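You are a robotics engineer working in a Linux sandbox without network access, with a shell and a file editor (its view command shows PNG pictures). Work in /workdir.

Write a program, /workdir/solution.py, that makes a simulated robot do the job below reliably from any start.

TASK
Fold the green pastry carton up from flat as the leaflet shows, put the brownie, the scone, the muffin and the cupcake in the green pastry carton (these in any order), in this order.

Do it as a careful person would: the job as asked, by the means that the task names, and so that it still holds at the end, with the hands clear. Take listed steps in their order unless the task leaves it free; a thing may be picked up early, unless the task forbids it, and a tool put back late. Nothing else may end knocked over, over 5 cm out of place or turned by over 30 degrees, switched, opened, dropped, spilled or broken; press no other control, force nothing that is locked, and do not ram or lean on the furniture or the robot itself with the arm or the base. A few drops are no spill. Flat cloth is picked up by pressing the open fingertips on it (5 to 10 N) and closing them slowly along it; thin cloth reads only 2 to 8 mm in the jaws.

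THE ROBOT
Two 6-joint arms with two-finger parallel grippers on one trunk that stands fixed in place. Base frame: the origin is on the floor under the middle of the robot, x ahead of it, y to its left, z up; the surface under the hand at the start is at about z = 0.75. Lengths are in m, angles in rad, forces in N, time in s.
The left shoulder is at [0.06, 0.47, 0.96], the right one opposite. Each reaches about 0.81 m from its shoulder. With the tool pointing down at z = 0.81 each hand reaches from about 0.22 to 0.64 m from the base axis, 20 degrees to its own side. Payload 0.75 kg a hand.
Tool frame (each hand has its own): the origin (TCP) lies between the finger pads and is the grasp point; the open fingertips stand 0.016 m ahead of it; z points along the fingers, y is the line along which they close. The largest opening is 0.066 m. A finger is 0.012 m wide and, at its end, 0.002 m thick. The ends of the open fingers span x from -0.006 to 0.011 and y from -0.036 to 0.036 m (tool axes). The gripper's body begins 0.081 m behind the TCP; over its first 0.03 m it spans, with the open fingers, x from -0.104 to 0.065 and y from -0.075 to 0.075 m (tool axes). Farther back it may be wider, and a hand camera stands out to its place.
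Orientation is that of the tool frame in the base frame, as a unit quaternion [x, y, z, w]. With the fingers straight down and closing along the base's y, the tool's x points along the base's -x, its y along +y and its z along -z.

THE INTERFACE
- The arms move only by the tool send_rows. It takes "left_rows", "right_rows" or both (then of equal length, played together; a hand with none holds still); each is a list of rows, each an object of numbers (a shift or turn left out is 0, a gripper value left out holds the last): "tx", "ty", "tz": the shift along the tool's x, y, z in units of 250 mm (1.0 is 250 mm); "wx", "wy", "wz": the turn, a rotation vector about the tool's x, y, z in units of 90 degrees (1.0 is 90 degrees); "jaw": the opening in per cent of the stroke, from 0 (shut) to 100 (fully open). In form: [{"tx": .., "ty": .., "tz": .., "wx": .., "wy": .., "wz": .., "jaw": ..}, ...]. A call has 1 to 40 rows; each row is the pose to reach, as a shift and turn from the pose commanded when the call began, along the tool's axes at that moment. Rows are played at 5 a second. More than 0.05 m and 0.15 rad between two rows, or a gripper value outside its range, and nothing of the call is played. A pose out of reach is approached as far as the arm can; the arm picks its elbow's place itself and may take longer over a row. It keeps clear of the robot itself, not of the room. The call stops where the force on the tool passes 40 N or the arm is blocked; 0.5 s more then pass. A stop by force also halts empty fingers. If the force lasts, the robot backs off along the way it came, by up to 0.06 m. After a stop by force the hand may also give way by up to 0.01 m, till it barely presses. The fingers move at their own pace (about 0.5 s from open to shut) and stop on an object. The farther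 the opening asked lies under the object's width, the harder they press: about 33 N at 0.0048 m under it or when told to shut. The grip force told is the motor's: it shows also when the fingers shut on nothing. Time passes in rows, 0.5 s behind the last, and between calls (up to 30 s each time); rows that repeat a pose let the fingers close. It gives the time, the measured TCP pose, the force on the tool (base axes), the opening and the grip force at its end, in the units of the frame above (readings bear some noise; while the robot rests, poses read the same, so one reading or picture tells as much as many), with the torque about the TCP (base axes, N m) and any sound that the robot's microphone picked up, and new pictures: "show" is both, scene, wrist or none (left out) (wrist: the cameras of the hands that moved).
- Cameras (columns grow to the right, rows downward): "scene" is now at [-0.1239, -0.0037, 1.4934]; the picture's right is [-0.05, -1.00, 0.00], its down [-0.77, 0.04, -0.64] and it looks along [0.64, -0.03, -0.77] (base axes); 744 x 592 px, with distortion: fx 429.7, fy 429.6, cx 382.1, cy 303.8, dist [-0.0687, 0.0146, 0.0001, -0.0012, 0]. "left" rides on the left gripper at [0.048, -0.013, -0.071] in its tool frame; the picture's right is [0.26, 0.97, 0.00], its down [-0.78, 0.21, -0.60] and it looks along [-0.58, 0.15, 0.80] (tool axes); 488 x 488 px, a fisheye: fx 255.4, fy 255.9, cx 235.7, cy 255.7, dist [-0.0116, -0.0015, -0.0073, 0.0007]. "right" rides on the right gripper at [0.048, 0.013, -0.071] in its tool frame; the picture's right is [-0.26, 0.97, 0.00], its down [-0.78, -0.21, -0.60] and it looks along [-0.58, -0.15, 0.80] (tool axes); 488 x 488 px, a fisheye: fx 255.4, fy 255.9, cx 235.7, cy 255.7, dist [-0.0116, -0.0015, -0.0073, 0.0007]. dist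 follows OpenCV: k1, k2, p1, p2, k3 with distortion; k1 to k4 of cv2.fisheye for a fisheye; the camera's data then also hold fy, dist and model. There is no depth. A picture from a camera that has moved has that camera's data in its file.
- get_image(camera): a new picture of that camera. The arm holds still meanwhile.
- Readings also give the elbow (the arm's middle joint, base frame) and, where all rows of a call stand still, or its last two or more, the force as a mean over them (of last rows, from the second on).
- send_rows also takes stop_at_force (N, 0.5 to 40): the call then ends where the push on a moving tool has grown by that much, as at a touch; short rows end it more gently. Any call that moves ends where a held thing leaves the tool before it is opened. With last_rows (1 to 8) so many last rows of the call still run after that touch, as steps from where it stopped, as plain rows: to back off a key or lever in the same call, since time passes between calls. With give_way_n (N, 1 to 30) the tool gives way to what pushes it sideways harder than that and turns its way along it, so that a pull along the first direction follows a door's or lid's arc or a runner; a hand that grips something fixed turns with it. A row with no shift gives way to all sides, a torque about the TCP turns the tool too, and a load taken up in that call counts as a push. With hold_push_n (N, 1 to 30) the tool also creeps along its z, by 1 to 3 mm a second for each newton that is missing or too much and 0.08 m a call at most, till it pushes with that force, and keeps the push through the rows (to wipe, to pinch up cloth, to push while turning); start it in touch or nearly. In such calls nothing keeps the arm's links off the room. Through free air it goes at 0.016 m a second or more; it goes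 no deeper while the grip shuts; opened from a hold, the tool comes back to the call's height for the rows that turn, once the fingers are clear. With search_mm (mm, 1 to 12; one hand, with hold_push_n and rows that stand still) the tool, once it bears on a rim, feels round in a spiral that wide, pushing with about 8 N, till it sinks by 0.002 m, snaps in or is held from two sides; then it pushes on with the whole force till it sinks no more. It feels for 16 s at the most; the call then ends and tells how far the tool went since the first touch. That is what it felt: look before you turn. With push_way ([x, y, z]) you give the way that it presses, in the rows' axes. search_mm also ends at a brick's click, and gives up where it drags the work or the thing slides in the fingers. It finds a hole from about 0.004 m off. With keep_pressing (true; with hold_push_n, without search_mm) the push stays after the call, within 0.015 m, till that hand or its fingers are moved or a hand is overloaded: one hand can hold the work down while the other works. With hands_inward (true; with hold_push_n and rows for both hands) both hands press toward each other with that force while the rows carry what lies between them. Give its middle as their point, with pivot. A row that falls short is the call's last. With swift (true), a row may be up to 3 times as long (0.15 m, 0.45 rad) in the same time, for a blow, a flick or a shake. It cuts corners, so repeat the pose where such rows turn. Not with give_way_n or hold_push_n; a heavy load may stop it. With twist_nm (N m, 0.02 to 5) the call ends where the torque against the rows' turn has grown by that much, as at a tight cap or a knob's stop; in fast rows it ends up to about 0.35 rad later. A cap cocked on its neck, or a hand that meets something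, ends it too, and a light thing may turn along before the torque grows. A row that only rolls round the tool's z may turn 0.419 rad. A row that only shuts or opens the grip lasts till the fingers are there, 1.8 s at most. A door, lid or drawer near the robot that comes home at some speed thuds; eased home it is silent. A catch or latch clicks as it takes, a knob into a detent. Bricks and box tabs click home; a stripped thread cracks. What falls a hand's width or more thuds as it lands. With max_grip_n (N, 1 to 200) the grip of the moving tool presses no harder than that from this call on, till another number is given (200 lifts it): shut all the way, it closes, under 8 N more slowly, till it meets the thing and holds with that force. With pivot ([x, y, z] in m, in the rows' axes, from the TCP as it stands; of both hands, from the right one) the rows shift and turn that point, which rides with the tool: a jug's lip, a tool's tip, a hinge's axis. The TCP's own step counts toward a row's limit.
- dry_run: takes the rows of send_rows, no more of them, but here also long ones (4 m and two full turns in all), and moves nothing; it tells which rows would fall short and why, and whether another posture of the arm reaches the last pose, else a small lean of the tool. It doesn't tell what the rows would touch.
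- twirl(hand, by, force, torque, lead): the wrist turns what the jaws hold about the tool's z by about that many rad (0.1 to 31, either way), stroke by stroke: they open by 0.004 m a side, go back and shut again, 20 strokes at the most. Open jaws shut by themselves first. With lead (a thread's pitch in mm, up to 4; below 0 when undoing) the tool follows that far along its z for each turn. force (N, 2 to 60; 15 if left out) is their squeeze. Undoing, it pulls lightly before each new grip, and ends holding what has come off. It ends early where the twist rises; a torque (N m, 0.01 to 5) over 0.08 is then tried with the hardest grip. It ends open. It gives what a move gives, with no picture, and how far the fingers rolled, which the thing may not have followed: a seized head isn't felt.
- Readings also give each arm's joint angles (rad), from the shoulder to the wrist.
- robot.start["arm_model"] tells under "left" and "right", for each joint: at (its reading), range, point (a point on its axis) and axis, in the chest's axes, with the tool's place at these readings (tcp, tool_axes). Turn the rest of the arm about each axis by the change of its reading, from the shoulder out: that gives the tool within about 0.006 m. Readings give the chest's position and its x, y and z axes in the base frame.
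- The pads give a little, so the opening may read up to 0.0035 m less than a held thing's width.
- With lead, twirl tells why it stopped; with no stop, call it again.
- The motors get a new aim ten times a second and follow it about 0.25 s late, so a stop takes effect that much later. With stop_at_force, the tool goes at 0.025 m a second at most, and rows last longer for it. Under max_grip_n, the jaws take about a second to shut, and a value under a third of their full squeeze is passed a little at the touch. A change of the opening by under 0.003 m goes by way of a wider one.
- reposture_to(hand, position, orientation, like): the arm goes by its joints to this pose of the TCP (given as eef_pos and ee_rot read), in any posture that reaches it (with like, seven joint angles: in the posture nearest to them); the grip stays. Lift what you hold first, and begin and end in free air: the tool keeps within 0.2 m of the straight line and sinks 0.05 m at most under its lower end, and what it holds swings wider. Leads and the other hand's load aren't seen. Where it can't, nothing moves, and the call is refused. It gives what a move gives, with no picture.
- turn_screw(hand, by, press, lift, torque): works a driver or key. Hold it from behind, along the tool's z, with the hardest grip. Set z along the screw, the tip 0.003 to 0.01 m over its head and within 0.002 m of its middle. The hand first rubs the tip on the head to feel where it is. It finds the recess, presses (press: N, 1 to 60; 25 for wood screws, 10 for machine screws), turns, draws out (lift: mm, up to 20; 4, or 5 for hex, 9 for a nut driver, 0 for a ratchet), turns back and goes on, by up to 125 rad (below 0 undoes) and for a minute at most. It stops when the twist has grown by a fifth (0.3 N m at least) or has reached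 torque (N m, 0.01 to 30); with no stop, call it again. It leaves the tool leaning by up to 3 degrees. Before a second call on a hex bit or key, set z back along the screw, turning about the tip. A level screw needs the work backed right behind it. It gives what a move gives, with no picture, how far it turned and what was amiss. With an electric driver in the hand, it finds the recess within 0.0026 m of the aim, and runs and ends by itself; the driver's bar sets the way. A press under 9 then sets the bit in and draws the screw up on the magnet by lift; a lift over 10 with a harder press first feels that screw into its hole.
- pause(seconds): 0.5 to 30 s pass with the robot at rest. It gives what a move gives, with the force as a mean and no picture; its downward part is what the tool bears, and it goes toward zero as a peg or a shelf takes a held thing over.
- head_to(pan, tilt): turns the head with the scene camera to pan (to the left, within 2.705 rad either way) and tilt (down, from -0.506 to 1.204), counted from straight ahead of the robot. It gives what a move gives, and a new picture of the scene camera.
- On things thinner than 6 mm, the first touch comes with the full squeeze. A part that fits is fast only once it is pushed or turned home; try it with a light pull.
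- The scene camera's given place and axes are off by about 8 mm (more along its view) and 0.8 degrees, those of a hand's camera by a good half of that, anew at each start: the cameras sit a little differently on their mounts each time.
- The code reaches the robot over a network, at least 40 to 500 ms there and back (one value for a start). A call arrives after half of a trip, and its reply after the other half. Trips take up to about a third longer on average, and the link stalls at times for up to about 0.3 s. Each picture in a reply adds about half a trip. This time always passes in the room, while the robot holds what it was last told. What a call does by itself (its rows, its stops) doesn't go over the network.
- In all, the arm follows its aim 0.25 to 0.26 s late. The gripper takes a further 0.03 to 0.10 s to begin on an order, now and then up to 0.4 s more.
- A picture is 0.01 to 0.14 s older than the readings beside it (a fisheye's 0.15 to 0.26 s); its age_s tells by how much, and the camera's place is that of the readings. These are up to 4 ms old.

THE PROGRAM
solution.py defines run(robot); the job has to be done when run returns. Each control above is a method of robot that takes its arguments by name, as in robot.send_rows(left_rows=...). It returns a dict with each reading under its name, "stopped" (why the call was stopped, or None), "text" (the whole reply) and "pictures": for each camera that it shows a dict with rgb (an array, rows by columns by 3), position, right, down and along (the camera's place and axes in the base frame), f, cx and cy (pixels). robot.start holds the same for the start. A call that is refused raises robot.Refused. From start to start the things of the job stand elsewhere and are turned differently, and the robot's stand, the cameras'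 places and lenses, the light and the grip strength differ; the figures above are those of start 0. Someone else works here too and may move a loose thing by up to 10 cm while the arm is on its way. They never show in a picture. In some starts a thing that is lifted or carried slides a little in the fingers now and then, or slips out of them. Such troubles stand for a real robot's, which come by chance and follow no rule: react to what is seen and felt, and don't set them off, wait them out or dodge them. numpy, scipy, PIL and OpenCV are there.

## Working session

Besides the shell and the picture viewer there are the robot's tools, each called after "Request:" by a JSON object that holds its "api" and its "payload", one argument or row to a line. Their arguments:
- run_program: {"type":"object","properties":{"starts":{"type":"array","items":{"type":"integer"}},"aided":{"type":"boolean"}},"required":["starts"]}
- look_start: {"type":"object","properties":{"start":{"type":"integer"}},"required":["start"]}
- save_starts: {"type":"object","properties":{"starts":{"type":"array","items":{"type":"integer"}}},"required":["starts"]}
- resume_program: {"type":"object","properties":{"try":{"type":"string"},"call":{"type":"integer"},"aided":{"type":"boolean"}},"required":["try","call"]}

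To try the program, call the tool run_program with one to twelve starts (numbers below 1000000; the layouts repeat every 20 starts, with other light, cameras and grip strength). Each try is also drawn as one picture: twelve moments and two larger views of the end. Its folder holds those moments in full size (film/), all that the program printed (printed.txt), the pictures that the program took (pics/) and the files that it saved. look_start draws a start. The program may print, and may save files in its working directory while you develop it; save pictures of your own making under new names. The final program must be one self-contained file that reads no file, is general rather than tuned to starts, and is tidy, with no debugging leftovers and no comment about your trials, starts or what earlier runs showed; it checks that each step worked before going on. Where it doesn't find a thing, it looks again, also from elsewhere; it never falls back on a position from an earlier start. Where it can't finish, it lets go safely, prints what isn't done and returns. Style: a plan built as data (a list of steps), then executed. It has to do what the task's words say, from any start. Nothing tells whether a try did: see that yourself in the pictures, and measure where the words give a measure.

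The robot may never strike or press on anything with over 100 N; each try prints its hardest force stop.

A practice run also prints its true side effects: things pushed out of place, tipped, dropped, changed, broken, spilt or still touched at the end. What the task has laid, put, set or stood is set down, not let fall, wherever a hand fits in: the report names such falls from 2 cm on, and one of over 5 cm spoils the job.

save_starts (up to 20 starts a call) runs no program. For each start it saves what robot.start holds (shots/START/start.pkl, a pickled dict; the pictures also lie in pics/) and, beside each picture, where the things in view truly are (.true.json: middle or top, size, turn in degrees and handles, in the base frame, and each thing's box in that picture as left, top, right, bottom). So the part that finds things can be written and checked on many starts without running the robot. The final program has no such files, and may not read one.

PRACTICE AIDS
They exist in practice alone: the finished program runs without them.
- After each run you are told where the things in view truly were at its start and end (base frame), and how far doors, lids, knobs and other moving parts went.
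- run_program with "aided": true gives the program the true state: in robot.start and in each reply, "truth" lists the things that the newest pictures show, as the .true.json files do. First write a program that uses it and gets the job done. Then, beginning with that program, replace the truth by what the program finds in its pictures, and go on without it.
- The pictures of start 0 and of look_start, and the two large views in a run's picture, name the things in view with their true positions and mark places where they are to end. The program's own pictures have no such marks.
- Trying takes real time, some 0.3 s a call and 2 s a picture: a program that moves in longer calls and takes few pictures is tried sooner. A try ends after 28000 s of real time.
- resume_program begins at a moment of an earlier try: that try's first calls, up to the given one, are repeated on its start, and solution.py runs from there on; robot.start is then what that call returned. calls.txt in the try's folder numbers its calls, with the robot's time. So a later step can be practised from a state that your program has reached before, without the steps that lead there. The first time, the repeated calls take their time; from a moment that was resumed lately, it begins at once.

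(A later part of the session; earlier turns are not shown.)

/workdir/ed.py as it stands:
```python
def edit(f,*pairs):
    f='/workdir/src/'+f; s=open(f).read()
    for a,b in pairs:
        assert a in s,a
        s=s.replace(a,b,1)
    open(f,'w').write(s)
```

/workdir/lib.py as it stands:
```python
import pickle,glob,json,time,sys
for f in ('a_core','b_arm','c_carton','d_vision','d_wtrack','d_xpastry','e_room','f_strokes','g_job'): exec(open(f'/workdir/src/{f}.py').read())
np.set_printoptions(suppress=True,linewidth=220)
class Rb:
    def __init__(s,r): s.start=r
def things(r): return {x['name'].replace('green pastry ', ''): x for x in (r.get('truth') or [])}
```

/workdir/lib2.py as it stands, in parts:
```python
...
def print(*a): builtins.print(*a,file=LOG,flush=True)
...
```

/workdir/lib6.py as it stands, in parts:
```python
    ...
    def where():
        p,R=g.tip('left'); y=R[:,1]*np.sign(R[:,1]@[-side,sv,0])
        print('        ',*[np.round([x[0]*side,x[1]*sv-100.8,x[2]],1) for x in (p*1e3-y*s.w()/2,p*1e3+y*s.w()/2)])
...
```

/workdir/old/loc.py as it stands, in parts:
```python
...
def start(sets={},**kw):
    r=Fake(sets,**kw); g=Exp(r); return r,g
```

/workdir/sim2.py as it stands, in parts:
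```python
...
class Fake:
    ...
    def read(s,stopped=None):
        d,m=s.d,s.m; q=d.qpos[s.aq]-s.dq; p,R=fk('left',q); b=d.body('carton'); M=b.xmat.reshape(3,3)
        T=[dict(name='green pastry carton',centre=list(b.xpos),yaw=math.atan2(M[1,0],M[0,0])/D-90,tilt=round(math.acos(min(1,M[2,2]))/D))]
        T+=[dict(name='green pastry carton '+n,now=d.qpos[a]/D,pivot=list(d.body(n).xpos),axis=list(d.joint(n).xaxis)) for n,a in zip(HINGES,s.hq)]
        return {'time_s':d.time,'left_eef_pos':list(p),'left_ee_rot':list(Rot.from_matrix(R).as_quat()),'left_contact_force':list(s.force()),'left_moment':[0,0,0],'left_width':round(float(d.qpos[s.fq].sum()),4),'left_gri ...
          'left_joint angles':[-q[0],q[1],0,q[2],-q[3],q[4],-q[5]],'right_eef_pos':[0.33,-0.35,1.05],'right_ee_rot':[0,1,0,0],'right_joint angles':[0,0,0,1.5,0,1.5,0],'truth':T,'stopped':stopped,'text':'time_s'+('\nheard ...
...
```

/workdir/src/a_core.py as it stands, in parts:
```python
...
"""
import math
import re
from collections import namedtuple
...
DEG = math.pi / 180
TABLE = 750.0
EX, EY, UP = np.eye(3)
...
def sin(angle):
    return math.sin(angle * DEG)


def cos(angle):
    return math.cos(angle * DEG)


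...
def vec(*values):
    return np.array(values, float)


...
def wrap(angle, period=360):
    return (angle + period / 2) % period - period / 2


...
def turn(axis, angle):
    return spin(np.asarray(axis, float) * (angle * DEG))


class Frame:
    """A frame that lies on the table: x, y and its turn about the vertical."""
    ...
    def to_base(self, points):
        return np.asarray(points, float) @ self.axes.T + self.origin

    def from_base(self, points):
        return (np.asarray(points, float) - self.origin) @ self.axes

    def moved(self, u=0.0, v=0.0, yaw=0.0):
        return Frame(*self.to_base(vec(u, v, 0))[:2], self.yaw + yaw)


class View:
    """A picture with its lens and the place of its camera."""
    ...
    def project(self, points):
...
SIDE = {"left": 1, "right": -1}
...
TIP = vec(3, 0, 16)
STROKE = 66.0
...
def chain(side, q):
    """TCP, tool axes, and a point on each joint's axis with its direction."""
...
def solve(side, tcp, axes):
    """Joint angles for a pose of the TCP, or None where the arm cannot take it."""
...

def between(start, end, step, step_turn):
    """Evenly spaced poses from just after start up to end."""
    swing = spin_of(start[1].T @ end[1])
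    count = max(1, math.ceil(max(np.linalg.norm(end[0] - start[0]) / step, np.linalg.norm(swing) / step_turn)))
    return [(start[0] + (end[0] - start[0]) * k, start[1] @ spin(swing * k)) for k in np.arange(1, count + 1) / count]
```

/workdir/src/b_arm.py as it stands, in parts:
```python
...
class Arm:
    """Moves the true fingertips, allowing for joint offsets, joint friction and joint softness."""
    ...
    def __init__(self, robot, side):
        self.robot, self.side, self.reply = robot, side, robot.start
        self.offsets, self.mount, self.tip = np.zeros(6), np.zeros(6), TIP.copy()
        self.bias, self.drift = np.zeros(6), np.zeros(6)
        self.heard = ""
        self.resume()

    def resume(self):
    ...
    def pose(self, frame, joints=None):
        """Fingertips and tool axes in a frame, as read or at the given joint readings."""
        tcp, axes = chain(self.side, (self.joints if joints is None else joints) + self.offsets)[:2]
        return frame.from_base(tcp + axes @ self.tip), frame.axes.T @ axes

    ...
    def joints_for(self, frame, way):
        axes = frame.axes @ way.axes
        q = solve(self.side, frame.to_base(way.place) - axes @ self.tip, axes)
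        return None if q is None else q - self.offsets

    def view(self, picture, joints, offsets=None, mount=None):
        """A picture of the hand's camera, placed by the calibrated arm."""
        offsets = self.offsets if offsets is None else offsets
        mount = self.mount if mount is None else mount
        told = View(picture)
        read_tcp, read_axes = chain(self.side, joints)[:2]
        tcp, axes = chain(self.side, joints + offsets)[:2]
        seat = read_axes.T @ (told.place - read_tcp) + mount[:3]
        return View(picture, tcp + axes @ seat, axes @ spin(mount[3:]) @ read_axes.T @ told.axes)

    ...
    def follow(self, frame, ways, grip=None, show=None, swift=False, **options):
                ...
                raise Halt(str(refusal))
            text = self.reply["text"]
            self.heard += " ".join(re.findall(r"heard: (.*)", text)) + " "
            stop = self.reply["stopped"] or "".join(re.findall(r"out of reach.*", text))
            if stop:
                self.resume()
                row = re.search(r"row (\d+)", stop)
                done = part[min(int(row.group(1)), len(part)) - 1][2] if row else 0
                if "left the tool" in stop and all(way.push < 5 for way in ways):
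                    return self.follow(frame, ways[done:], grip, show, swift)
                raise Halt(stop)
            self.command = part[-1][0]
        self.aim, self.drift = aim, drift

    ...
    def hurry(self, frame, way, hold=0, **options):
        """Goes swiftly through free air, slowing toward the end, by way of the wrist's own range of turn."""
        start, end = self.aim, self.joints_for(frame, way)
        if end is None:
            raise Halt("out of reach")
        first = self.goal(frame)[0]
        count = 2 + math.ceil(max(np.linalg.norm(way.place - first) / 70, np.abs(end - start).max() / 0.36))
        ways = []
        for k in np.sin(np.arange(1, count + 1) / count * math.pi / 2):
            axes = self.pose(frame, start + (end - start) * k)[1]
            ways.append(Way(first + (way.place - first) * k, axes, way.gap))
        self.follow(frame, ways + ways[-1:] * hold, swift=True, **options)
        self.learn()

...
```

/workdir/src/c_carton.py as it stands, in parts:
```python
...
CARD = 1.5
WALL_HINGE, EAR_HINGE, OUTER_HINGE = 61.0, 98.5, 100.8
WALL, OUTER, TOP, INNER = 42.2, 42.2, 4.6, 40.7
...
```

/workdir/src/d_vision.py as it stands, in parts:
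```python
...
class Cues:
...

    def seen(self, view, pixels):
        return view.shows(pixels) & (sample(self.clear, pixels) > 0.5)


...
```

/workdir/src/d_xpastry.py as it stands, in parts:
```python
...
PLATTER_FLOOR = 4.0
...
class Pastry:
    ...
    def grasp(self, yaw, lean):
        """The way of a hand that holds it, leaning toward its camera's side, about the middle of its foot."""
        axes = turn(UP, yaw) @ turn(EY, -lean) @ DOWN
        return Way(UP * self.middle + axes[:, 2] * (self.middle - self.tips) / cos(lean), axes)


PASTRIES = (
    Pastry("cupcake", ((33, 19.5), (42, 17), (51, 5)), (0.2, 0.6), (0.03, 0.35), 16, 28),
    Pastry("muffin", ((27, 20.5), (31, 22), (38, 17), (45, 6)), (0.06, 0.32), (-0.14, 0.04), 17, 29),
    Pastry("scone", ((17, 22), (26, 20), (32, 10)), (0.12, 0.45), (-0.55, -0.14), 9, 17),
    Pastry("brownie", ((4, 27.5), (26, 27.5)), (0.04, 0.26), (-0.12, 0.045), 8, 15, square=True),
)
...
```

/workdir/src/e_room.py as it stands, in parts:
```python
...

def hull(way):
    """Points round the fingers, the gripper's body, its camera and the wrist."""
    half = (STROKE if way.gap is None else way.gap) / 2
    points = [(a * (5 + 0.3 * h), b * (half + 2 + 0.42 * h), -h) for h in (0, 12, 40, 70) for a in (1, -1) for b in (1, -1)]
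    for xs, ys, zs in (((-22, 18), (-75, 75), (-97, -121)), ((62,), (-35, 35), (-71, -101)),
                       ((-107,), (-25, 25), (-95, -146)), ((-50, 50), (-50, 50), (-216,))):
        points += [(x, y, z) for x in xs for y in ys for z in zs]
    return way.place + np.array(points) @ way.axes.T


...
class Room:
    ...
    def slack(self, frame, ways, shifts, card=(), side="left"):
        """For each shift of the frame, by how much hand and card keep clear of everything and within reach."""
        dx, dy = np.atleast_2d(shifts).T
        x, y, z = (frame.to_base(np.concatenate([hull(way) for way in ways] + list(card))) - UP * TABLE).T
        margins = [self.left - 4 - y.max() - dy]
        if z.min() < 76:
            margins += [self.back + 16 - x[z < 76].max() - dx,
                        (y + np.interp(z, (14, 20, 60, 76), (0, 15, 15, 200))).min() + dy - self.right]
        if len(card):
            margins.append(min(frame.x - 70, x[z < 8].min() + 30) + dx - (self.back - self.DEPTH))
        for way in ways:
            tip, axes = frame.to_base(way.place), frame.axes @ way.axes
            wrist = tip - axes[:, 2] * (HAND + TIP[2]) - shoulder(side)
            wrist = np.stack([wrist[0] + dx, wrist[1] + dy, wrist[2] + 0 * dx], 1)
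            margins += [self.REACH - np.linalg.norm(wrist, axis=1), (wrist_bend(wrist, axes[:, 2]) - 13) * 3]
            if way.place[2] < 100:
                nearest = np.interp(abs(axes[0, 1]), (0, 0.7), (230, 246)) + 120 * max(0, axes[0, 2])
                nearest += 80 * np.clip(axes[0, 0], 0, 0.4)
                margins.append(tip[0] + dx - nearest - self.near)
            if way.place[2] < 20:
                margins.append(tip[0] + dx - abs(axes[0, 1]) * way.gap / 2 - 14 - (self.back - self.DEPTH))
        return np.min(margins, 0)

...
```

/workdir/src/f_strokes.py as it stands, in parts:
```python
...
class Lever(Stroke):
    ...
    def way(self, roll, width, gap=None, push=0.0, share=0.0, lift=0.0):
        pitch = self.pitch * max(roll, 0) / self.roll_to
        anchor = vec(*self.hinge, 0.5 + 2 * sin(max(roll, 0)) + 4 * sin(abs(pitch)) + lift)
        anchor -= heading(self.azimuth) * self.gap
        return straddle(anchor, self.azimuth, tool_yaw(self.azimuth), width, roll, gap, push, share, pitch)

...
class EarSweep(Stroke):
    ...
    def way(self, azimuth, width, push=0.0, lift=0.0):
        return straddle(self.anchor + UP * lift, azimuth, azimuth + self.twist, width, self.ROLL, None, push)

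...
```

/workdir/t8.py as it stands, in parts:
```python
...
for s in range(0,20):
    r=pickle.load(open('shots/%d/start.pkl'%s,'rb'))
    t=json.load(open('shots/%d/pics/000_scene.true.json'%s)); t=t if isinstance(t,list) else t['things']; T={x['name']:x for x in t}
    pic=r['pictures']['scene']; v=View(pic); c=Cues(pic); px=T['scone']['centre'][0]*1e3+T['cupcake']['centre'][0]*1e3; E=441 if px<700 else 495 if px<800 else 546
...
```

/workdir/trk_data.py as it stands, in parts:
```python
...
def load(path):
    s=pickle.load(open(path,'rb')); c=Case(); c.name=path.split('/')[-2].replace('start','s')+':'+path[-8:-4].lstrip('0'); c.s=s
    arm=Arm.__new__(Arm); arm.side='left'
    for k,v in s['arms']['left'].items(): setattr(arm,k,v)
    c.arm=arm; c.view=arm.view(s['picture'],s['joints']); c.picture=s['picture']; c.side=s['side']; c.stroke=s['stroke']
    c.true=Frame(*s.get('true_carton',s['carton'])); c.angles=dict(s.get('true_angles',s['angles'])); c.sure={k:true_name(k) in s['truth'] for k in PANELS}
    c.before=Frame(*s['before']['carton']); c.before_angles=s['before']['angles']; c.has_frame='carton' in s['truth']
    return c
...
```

```bash
cd /workdir; python3 - <<'P'
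from ed import edit
edit('d_xpastry.py',("(0.06, 0.32), (-0.14, 0.04)","(0.06, 0.42), (-0.19, 0.04)"))
edit('a_core.py',("import math\n","import itertools\nimport math\n"),
('''def between(start''','''def stand_off(axes):
    """How far ahead of the robot's middle low fingertips must stay, for the hand to clear the robot's stand."""
    return np.interp(abs(axes[0, 1]), (0, 0.7), (230, 246)) + 120 * max(0, axes[0, 2]) + 80 * np.clip(axes[0, 0], 0, 0.4)


def between(start'''))
edit('e_room.py',('''                nearest = np.interp(abs(axes[0, 1]), (0, 0.7), (230, 246)) + 120 * max(0, axes[0, 2])
                nearest += 80 * np.clip(axes[0, 0], 0, 0.4)
                margins.append(tip[0] + dx - nearest - self.near)
''','''                margins.append(tip[0] + dx - stand_off(axes) - self.near)
'''))
edit('b_arm.py',
('''        self.bias, self.drift = np.zeros(6), np.zeros(6)
        self.heard = ""
''','''        self.bias, self.drift = np.zeros(6), np.zeros(6)
        self.shift = np.zeros(3)  # from where a thing is taken to be to where this arm finds it
        self.heard, self.holding, self.calibrated = "", False, False
'''),
("frame.from_base(tcp + axes @ self.tip), frame","frame.from_base(tcp + axes @ self.tip - self.shift), frame"),
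('''        q = solve(self.side, frame.to_base(way.place) - axes @ self.tip, axes)
        return None if q is None else q - self.offsets
''','''        q = solve(self.side, frame.to_base(way.place) + self.shift - axes @ self.tip, axes)
        return None if q is None else q - self.offsets

    def leeway(self, frame, way):
        """By how much a low way is within reach, also from above, and clear of the robot's stand."""
        q = self.joints_for(frame, way)
        if q is None or abs(q[5]) > 2.85:
            return -math.inf
        tcp, axes, points, _ = chain(self.side, q)
        span = max(np.linalg.norm(points[-1] + UP * rise - points[0]) for rise in (0, 60))
        return min(602 - span, (q[4] / DEG - 13) * 3, (tcp + axes @ TIP)[0] - stand_off(axes))
'''),
("View(picture, tcp + axes @ seat, axes","View(picture, tcp + axes @ seat - self.shift, axes"),
('''if "left the tool" in stop and all(''','''if "left the tool" in stop and not self.holding and all('''),
('''        """Goes swiftly through free air, slowing toward the end, by way of the wrist's own range of turn."""''',
 '''        """Goes through free air, swiftly if the hand is empty, by way of the wrist's own range of turn."""'''),
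('''        count = 2 + math.ceil(max(np.linalg.norm(way.place - first) / 70, np.abs(end - start).max() / 0.36))
''','''        length = max(np.linalg.norm(way.place - first) / 70, np.abs(end - start).max() / 0.36)
        count = 2 + math.ceil(length * (3.5 if self.holding else 1))
'''),
("ways + ways[-1:] * hold, swift=True, **options)","ways + ways[-1:] * hold, swift=not self.holding, **options)"),
)
edit('d_vision.py',('''    def seen(self, view, pixels):''','''    def hide(self, view, points):
        """Leaves out what lies behind some points."""
        cv2.fillConvexPoly(self.clear, cv2.convexHull(np.round(view.project(points)).astype(np.int32)), 0)

    def seen(self, view, pixels):'''))
edit('e_room.py',('''def hull(way):
    """Points round the fingers, the gripper's body, its camera and the wrist."""
    half = (STROKE if way.gap is None else way.gap) / 2
    points = [(a * (5 + 0.3 * h), b * (half + 2 + 0.42 * h), -h) for h in (0, 12, 40, 70) for a in (1, -1) for b in (1, -1)]
    for xs, ys, zs in (((-22, 18), (-75, 75), (-97, -121)), ((62,), (-35, 35), (-71, -101)),
                       ((-107,), (-25, 25), (-95, -146)), ((-50, 50), (-50, 50), (-216,))):
        points += [(x, y, z) for x in xs for y in ys for z in zs]
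    return way.place + np.array(points) @ way.axes.T
''','''def hand_points(gap):
    """Points round the fingers, the gripper's body, its camera and the wrist, from between the fingertips."""
    points = [(a * (5 + 0.3 * h), b * (gap / 2 + 2 + 0.42 * h), -h)
              for h in (0, 12, 20, 28, 34, 40, 46, 54, 70) for a in (1, 0, -1) for b in (1, -1)]
    for box in (((-22, 18), (-75, 0, 75), (-97, -121)), ((40, 62), (-35, -12, 12, 35), (-71,)), ((62,), (-35, 35), (-101,)),
                ((-107, -75), (-25, 0, 25), (-95, -146)), ((-50, 50), (-50, 50), (-216,))):
        points += itertools.product(*box)
    return np.array(points)


def hull(way):
    return way.place + hand_points(STROKE if way.gap is None else way.gap) @ way.axes.T
'''))
P
cat > src/f_xpack.py <<'P'

# ---------------------------------------------------------------- packing

PLACES = (vec(-24, -42, 0), vec(29, -42, 0), vec(-24, 42, 0), vec(29, 42, 0))
LEANS, GOOD_MARGIN, HOVER = (0, 8, 16, 23, 30), 7, 68
RELEASE_GAP, PASTRY_GRIP = 54, 7

Hold = namedtuple("Hold", "margin yaw")
Transfer = namedtuple("Transfer", "merit side lean pick place put")


def clearance(points, carton, pastries):
    """How far each set of points keeps from the carton's walls and from the pastries."""
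    u, v, z = np.moveaxis(np.abs(carton.from_base(points)), -1, 0)
    beyond_u, beyond_v = u - WALL_HINGE, v - OUTER_HINGE + TOP / 2
    aside = np.abs(np.maximum(beyond_u, beyond_v)) - np.where(beyond_u > beyond_v, 1, 3)
    gaps = [np.maximum(aside, z - WALL - 1)]
    for pastry in pastries:
        away = np.linalg.norm((points - pastry.frame.origin)[..., :2], axis=-1)
        gaps.append(np.maximum(away - 22.5, z - pastry.foot - pastry.height))
    return np.min(gaps, (0, -1))


def best_hold(arm, pastry, lean, carton, others, back, setting):
    """The turn of the hand in which it has the most room about a pastry, to take it or to set it down."""
    frame = Frame(pastry.frame.x, pastry.frame.y)
    yaws = carton.yaw + np.arange(-180, 180, 10) if setting or not pastry.square else pastry.frame.yaw + np.arange(0, 360, 90)
    ways = [pastry.grasp(yaw, lean) for yaw in yaws]
    ways = [way._replace(place=way.place + UP * pastry.foot) for way in ways]
    hand = hand_points(RELEASE_GAP if setting or pastry.foot < PLATTER_FLOOR else STROKE)
    points = np.array([way.place + hand @ way.axes.T for way in ways])
    if setting:
        points = np.concatenate([points, [pastry.points() @ turn(UP, yaw).T for yaw in yaws]], 1)
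    points = frame.to_base(points)
    behind = np.maximum(back + 16 - points[..., 0], points[..., 2] - TABLE - 76).min(1)
    margins = np.minimum(np.minimum(clearance(points, carton, others), behind), GOOD_MARGIN + 2)
    margins -= 0.004 * np.abs(wrap(yaws + 45 * SIDE[arm.side]))
    best = Hold(-100, 0)
    for index in np.argsort(-margins):
        if margins[index] <= best.margin:
            break
        best = max(best, Hold(min(margins[index], arm.leeway(frame, ways[index]) / 2), yaws[index]))
    return best


def set_at(pastry, carton, place):
    return replace(pastry, frame=carton.moved(*place[:2]), foot=CARD)


def best_transfers(arms, pastry, places, carton, others, back, favour=None):
    """For each place in the carton, the arm, lean and turns with which a pastry is best brought there."""
    picks = {(side, lean): best_hold(arms[side], pastry, lean, carton, others, back, False)
             for side in arms for lean in LEANS}
    transfers = []
    for place in places:
        best = Transfer(-200, None, 0, None, place, None)
        for (side, lean), pick in picks.items():
            bonus = 0.7 * (favour == side) - 0.03 * lean
            if min(pick.margin, GOOD_MARGIN) + bonus > best.merit:
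                put = best_hold(arms[side], set_at(pastry, carton, place), lean, carton, others, back, True)
                merit = min(pick.margin, put.margin, GOOD_MARGIN) + bonus
                if merit > best.merit:
                    best = Transfer(merit, side, lean, pick, place, put)
        transfers.append(best)
    return transfers


def plan_packing(arms, waiting, placed, carton, back, favour=None):
    """Shares the free places out among the waiting pastries. Returns their transfers, in their order."""
    def free(place):
        return min([np.linalg.norm(carton.from_base(other.frame.origin) - place) for other in placed], default=100)

    places = sorted(PLACES, key=free)[-len(waiting):]
    table = []
    for index, pastry in enumerate(waiting):
        others = placed + waiting[index + 1:]
        table.append([best_transfers(arms, pastry, [place], carton, others + [
            set_at(waiting[0], carton, other) for other in places if index and other is not place], back, favour)[0]
            for place in places])
    options = [[row[column] for row, column in zip(table, order)] for order in itertools.permutations(range(len(places)))]
    return max(options, key=lambda option: sum(min(one.merit, 3) * 4 + one.merit for one in option))
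P
sed -i "s/'f_strokes',/'f_strokes','f_xpack',/" lib.py
cat > t6.py <<'P'
exec(open('lib.py').read())
for s in range(20):
    t=json.load(open('shots/%d/pics/000_scene.true.json'%s)); t=t if isinstance(t,list) else t['things']; T={x['name']:x for x in t}
    r=pickle.load(open('shots/%d/start.pkl'%s,'rb')); arms={k:Arm(Rb(r),k) for k in SIDE}
    W=[replace(p,frame=Frame(*np.array(T[p.name]['centre'][:2])*1e3,T[p.name]['yaw'])) for p in PASTRIES]
    px,py=np.mean([p.frame.origin[:2] for p in W],0); pyaw=wrap(T['brownie']['yaw'],90); right=py+95*(cos(pyaw)+abs(sin(pyaw)))-4
    E=441 if px<350 else 495 if px<400 else 546; out=[]; t0=time.time()
    for dx in (0,20,40):
        plan=plan_packing(arms,W,[],Frame(max(E-195,265)+dx,right+114,0),E)
        out.append(' '.join('%s%d:%d%+d %.0f'%(t.side[0],t.lean,t.place[0]>0,np.sign(t.place[1]),min(t.pick.margin,t.put.margin)) if t.side else '----' for t in plan))
    print(s,' | '.join(out),'t%.1f'%(time.time()-t0),flush=True)
P
OMP_NUM_THREADS=1 python3 t6.py
```

```text
0 r0:1-1 9 r0:0-1 6 r0:1+1 8 r0:0+1 6 | r0:0-1 9 r0:1-1 9 r0:0+1 8 r0:1+1 8 | r0:0-1 9 r0:1-1 9 r0:0+1 8 r0:1+1 8 t2.0
1 r30:1+1 5 l23:0+1 7 r0:0-1 8 r8:1-1 8 | r30:1+1 3 l23:0+1 7 r0:0-1 8 r16:1-1 7 | r23:0+1 2 l23:1+1 7 r8:0-1 8 r23:1-1 6 t2.7
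2 r23:1+1 8 l8:0+1 -2 r0:0-1 6 r0:1-1 8 | r23:1+1 7 l8:0+1 5 r0:0-1 8 r0:1-1 8 | r23:1+1 5 l16:0+1 8 r0:0-1 8 r0:1-1 8 t3.2
3 l0:0+1 5 l0:0-1 5 l8:1-1 9 l16:1+1 8 | l0:0-1 9 l0:1-1 9 l8:0+1 8 l16:1+1 8 | l0:0-1 9 l0:1-1 9 l8:0+1 8 l16:1+1 8 t2.4
4 l16:1+1 9 l0:0+1 -0 r0:1-1 8 r0:0-1 6 | l16:1+1 9 l8:0+1 8 r0:0-1 8 r0:1-1 8 | l16:0+1 8 l8:1+1 9 r0:0-1 8 r8:1-1 8 t3.4
5 r0:0-1 9 r0:1-1 9 r0:0+1 8 r8:1+1 8 | r0:0-1 9 r0:1-1 9 r0:0+1 8 r16:1+1 8 | r0:0-1 9 r0:1-1 9 r8:0+1 8 r16:1+1 8 t2.7
6 l16:1+1 9 l0:0+1 1 r0:0-1 6 r0:1-1 8 | l16:1+1 9 l8:0+1 8 r0:0-1 8 r0:1-1 7 | l16:0+1 8 l8:1+1 9 r0:0-1 8 r8:1-1 8 t4.1
7 l23:1+1 6 l8:0+1 9 r16:1-1 6 r0:0-1 7 | l23:0+1 6 l8:1+1 9 r8:0-1 8 r23:1-1 5 | l23:0+1 6 l8:1+1 9 r16:0-1 6 r23:1-1 5 t3.9
8 l23:0+1 5 l16:1+1 9 r8:0-1 8 r23:1-1 5 | l23:0+1 5 l16:1+1 9 r16:0-1 6 r23:1-1 5 | l23:0+1 5 l16:1+1 9 r23:1-1 2 r16:0-1 5 t3.9
9 r0:1-1 9 r0:0+1 5 r0:1+1 8 r0:0-1 6 | r0:0-1 9 r0:1-1 9 r0:0+1 8 r0:1+1 8 | r0:0-1 9 r0:1-1 9 r0:0+1 8 r0:1+1 8 t2.2
10 r23:0+1 7 r23:1+1 7 r0:0-1 8 r0:1-1 8 | r23:1+1 5 l30:0+1 6 r0:0-1 8 r0:1-1 8 | r30:1+1 5 l30:0+1 6 r0:0-1 8 r8:1-1 8 t2.6
11 l0:0-1 6 l0:0+1 5 l16:1-1 9 l23:1+1 3 | l8:0-1 8 l0:0+1 9 l16:1-1 9 l23:1+1 3 | l8:1-1 9 l0:0+1 9 l16:1+1 9 r16:0-1 3 t3.7
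12 r0:0-1 9 r0:1-1 9 r8:0+1 8 r16:1+1 8 | r8:0+1 8 r16:1+1 8 r0:0-1 8 r0:1-1 8 | r16:0+1 8 r23:1+1 7 r0:0-1 8 r0:1-1 8 t2.5
13 l8:0+1 -2 r23:1+1 7 r0:1-1 8 r0:0-1 6 | l8:0+1 7 l30:1+1 6 r0:0-1 8 r0:1-1 8 | l8:0+1 7 l30:1+1 6 r0:0-1 8 r0:1-1 8 t3.3
14 r0:0-1 9 r16:1+1 8 r0:1-1 8 r8:0+1 7 | r16:0+1 8 r23:1+1 7 r0:0-1 8 r0:1-1 8 | r16:0+1 8 r23:1+1 7 r0:0-1 8 r0:1-1 8 t2.8
15 l30:1+1 5 l23:0+1 8 r23:1-1 7 r0:0-1 7 | l30:1+1 5 l23:0+1 8 r8:0-1 8 r23:1-1 5 | l30:1+1 5 l23:0+1 8 r16:0-1 6 r23:1-1 5 t3.9
16 r0:0-1 6 r0:1-1 9 r0:1+1 8 r0:0+1 6 | r0:0-1 9 r0:1-1 9 r0:0+1 8 r8:1+1 8 | r0:0-1 9 r0:1-1 9 r0:0+1 8 r8:1+1 8 t3.3
17 l23:1+1 9 l8:0+1 9 r0:0-1 7 r23:1-1 6 | l23:0+1 8 l8:1+1 9 r8:0-1 8 r23:1-1 5 | l23:0+1 8 l8:1+1 9 r16:0-1 6 r23:1-1 5 t4.2
18 l30:1+1 5 l16:0+1 8 r0:0-1 8 r16:1-1 8 | l30:1+1 5 l16:0+1 8 r23:1-1 7 r0:0-1 7 | l30:1+1 5 l16:0+1 8 r8:0-1 8 r23:1-1 5 t2.6
19 r0:0-1 9 r0:1-1 9 r0:0+1 8 r0:1+1 8 | r0:0-1 9 r0:1-1 9 r0:0+1 8 r8:1+1 8 | r0:0-1 9 r0:1-1 9 r0:0+1 8 r8:1+1 8 t1.9
```

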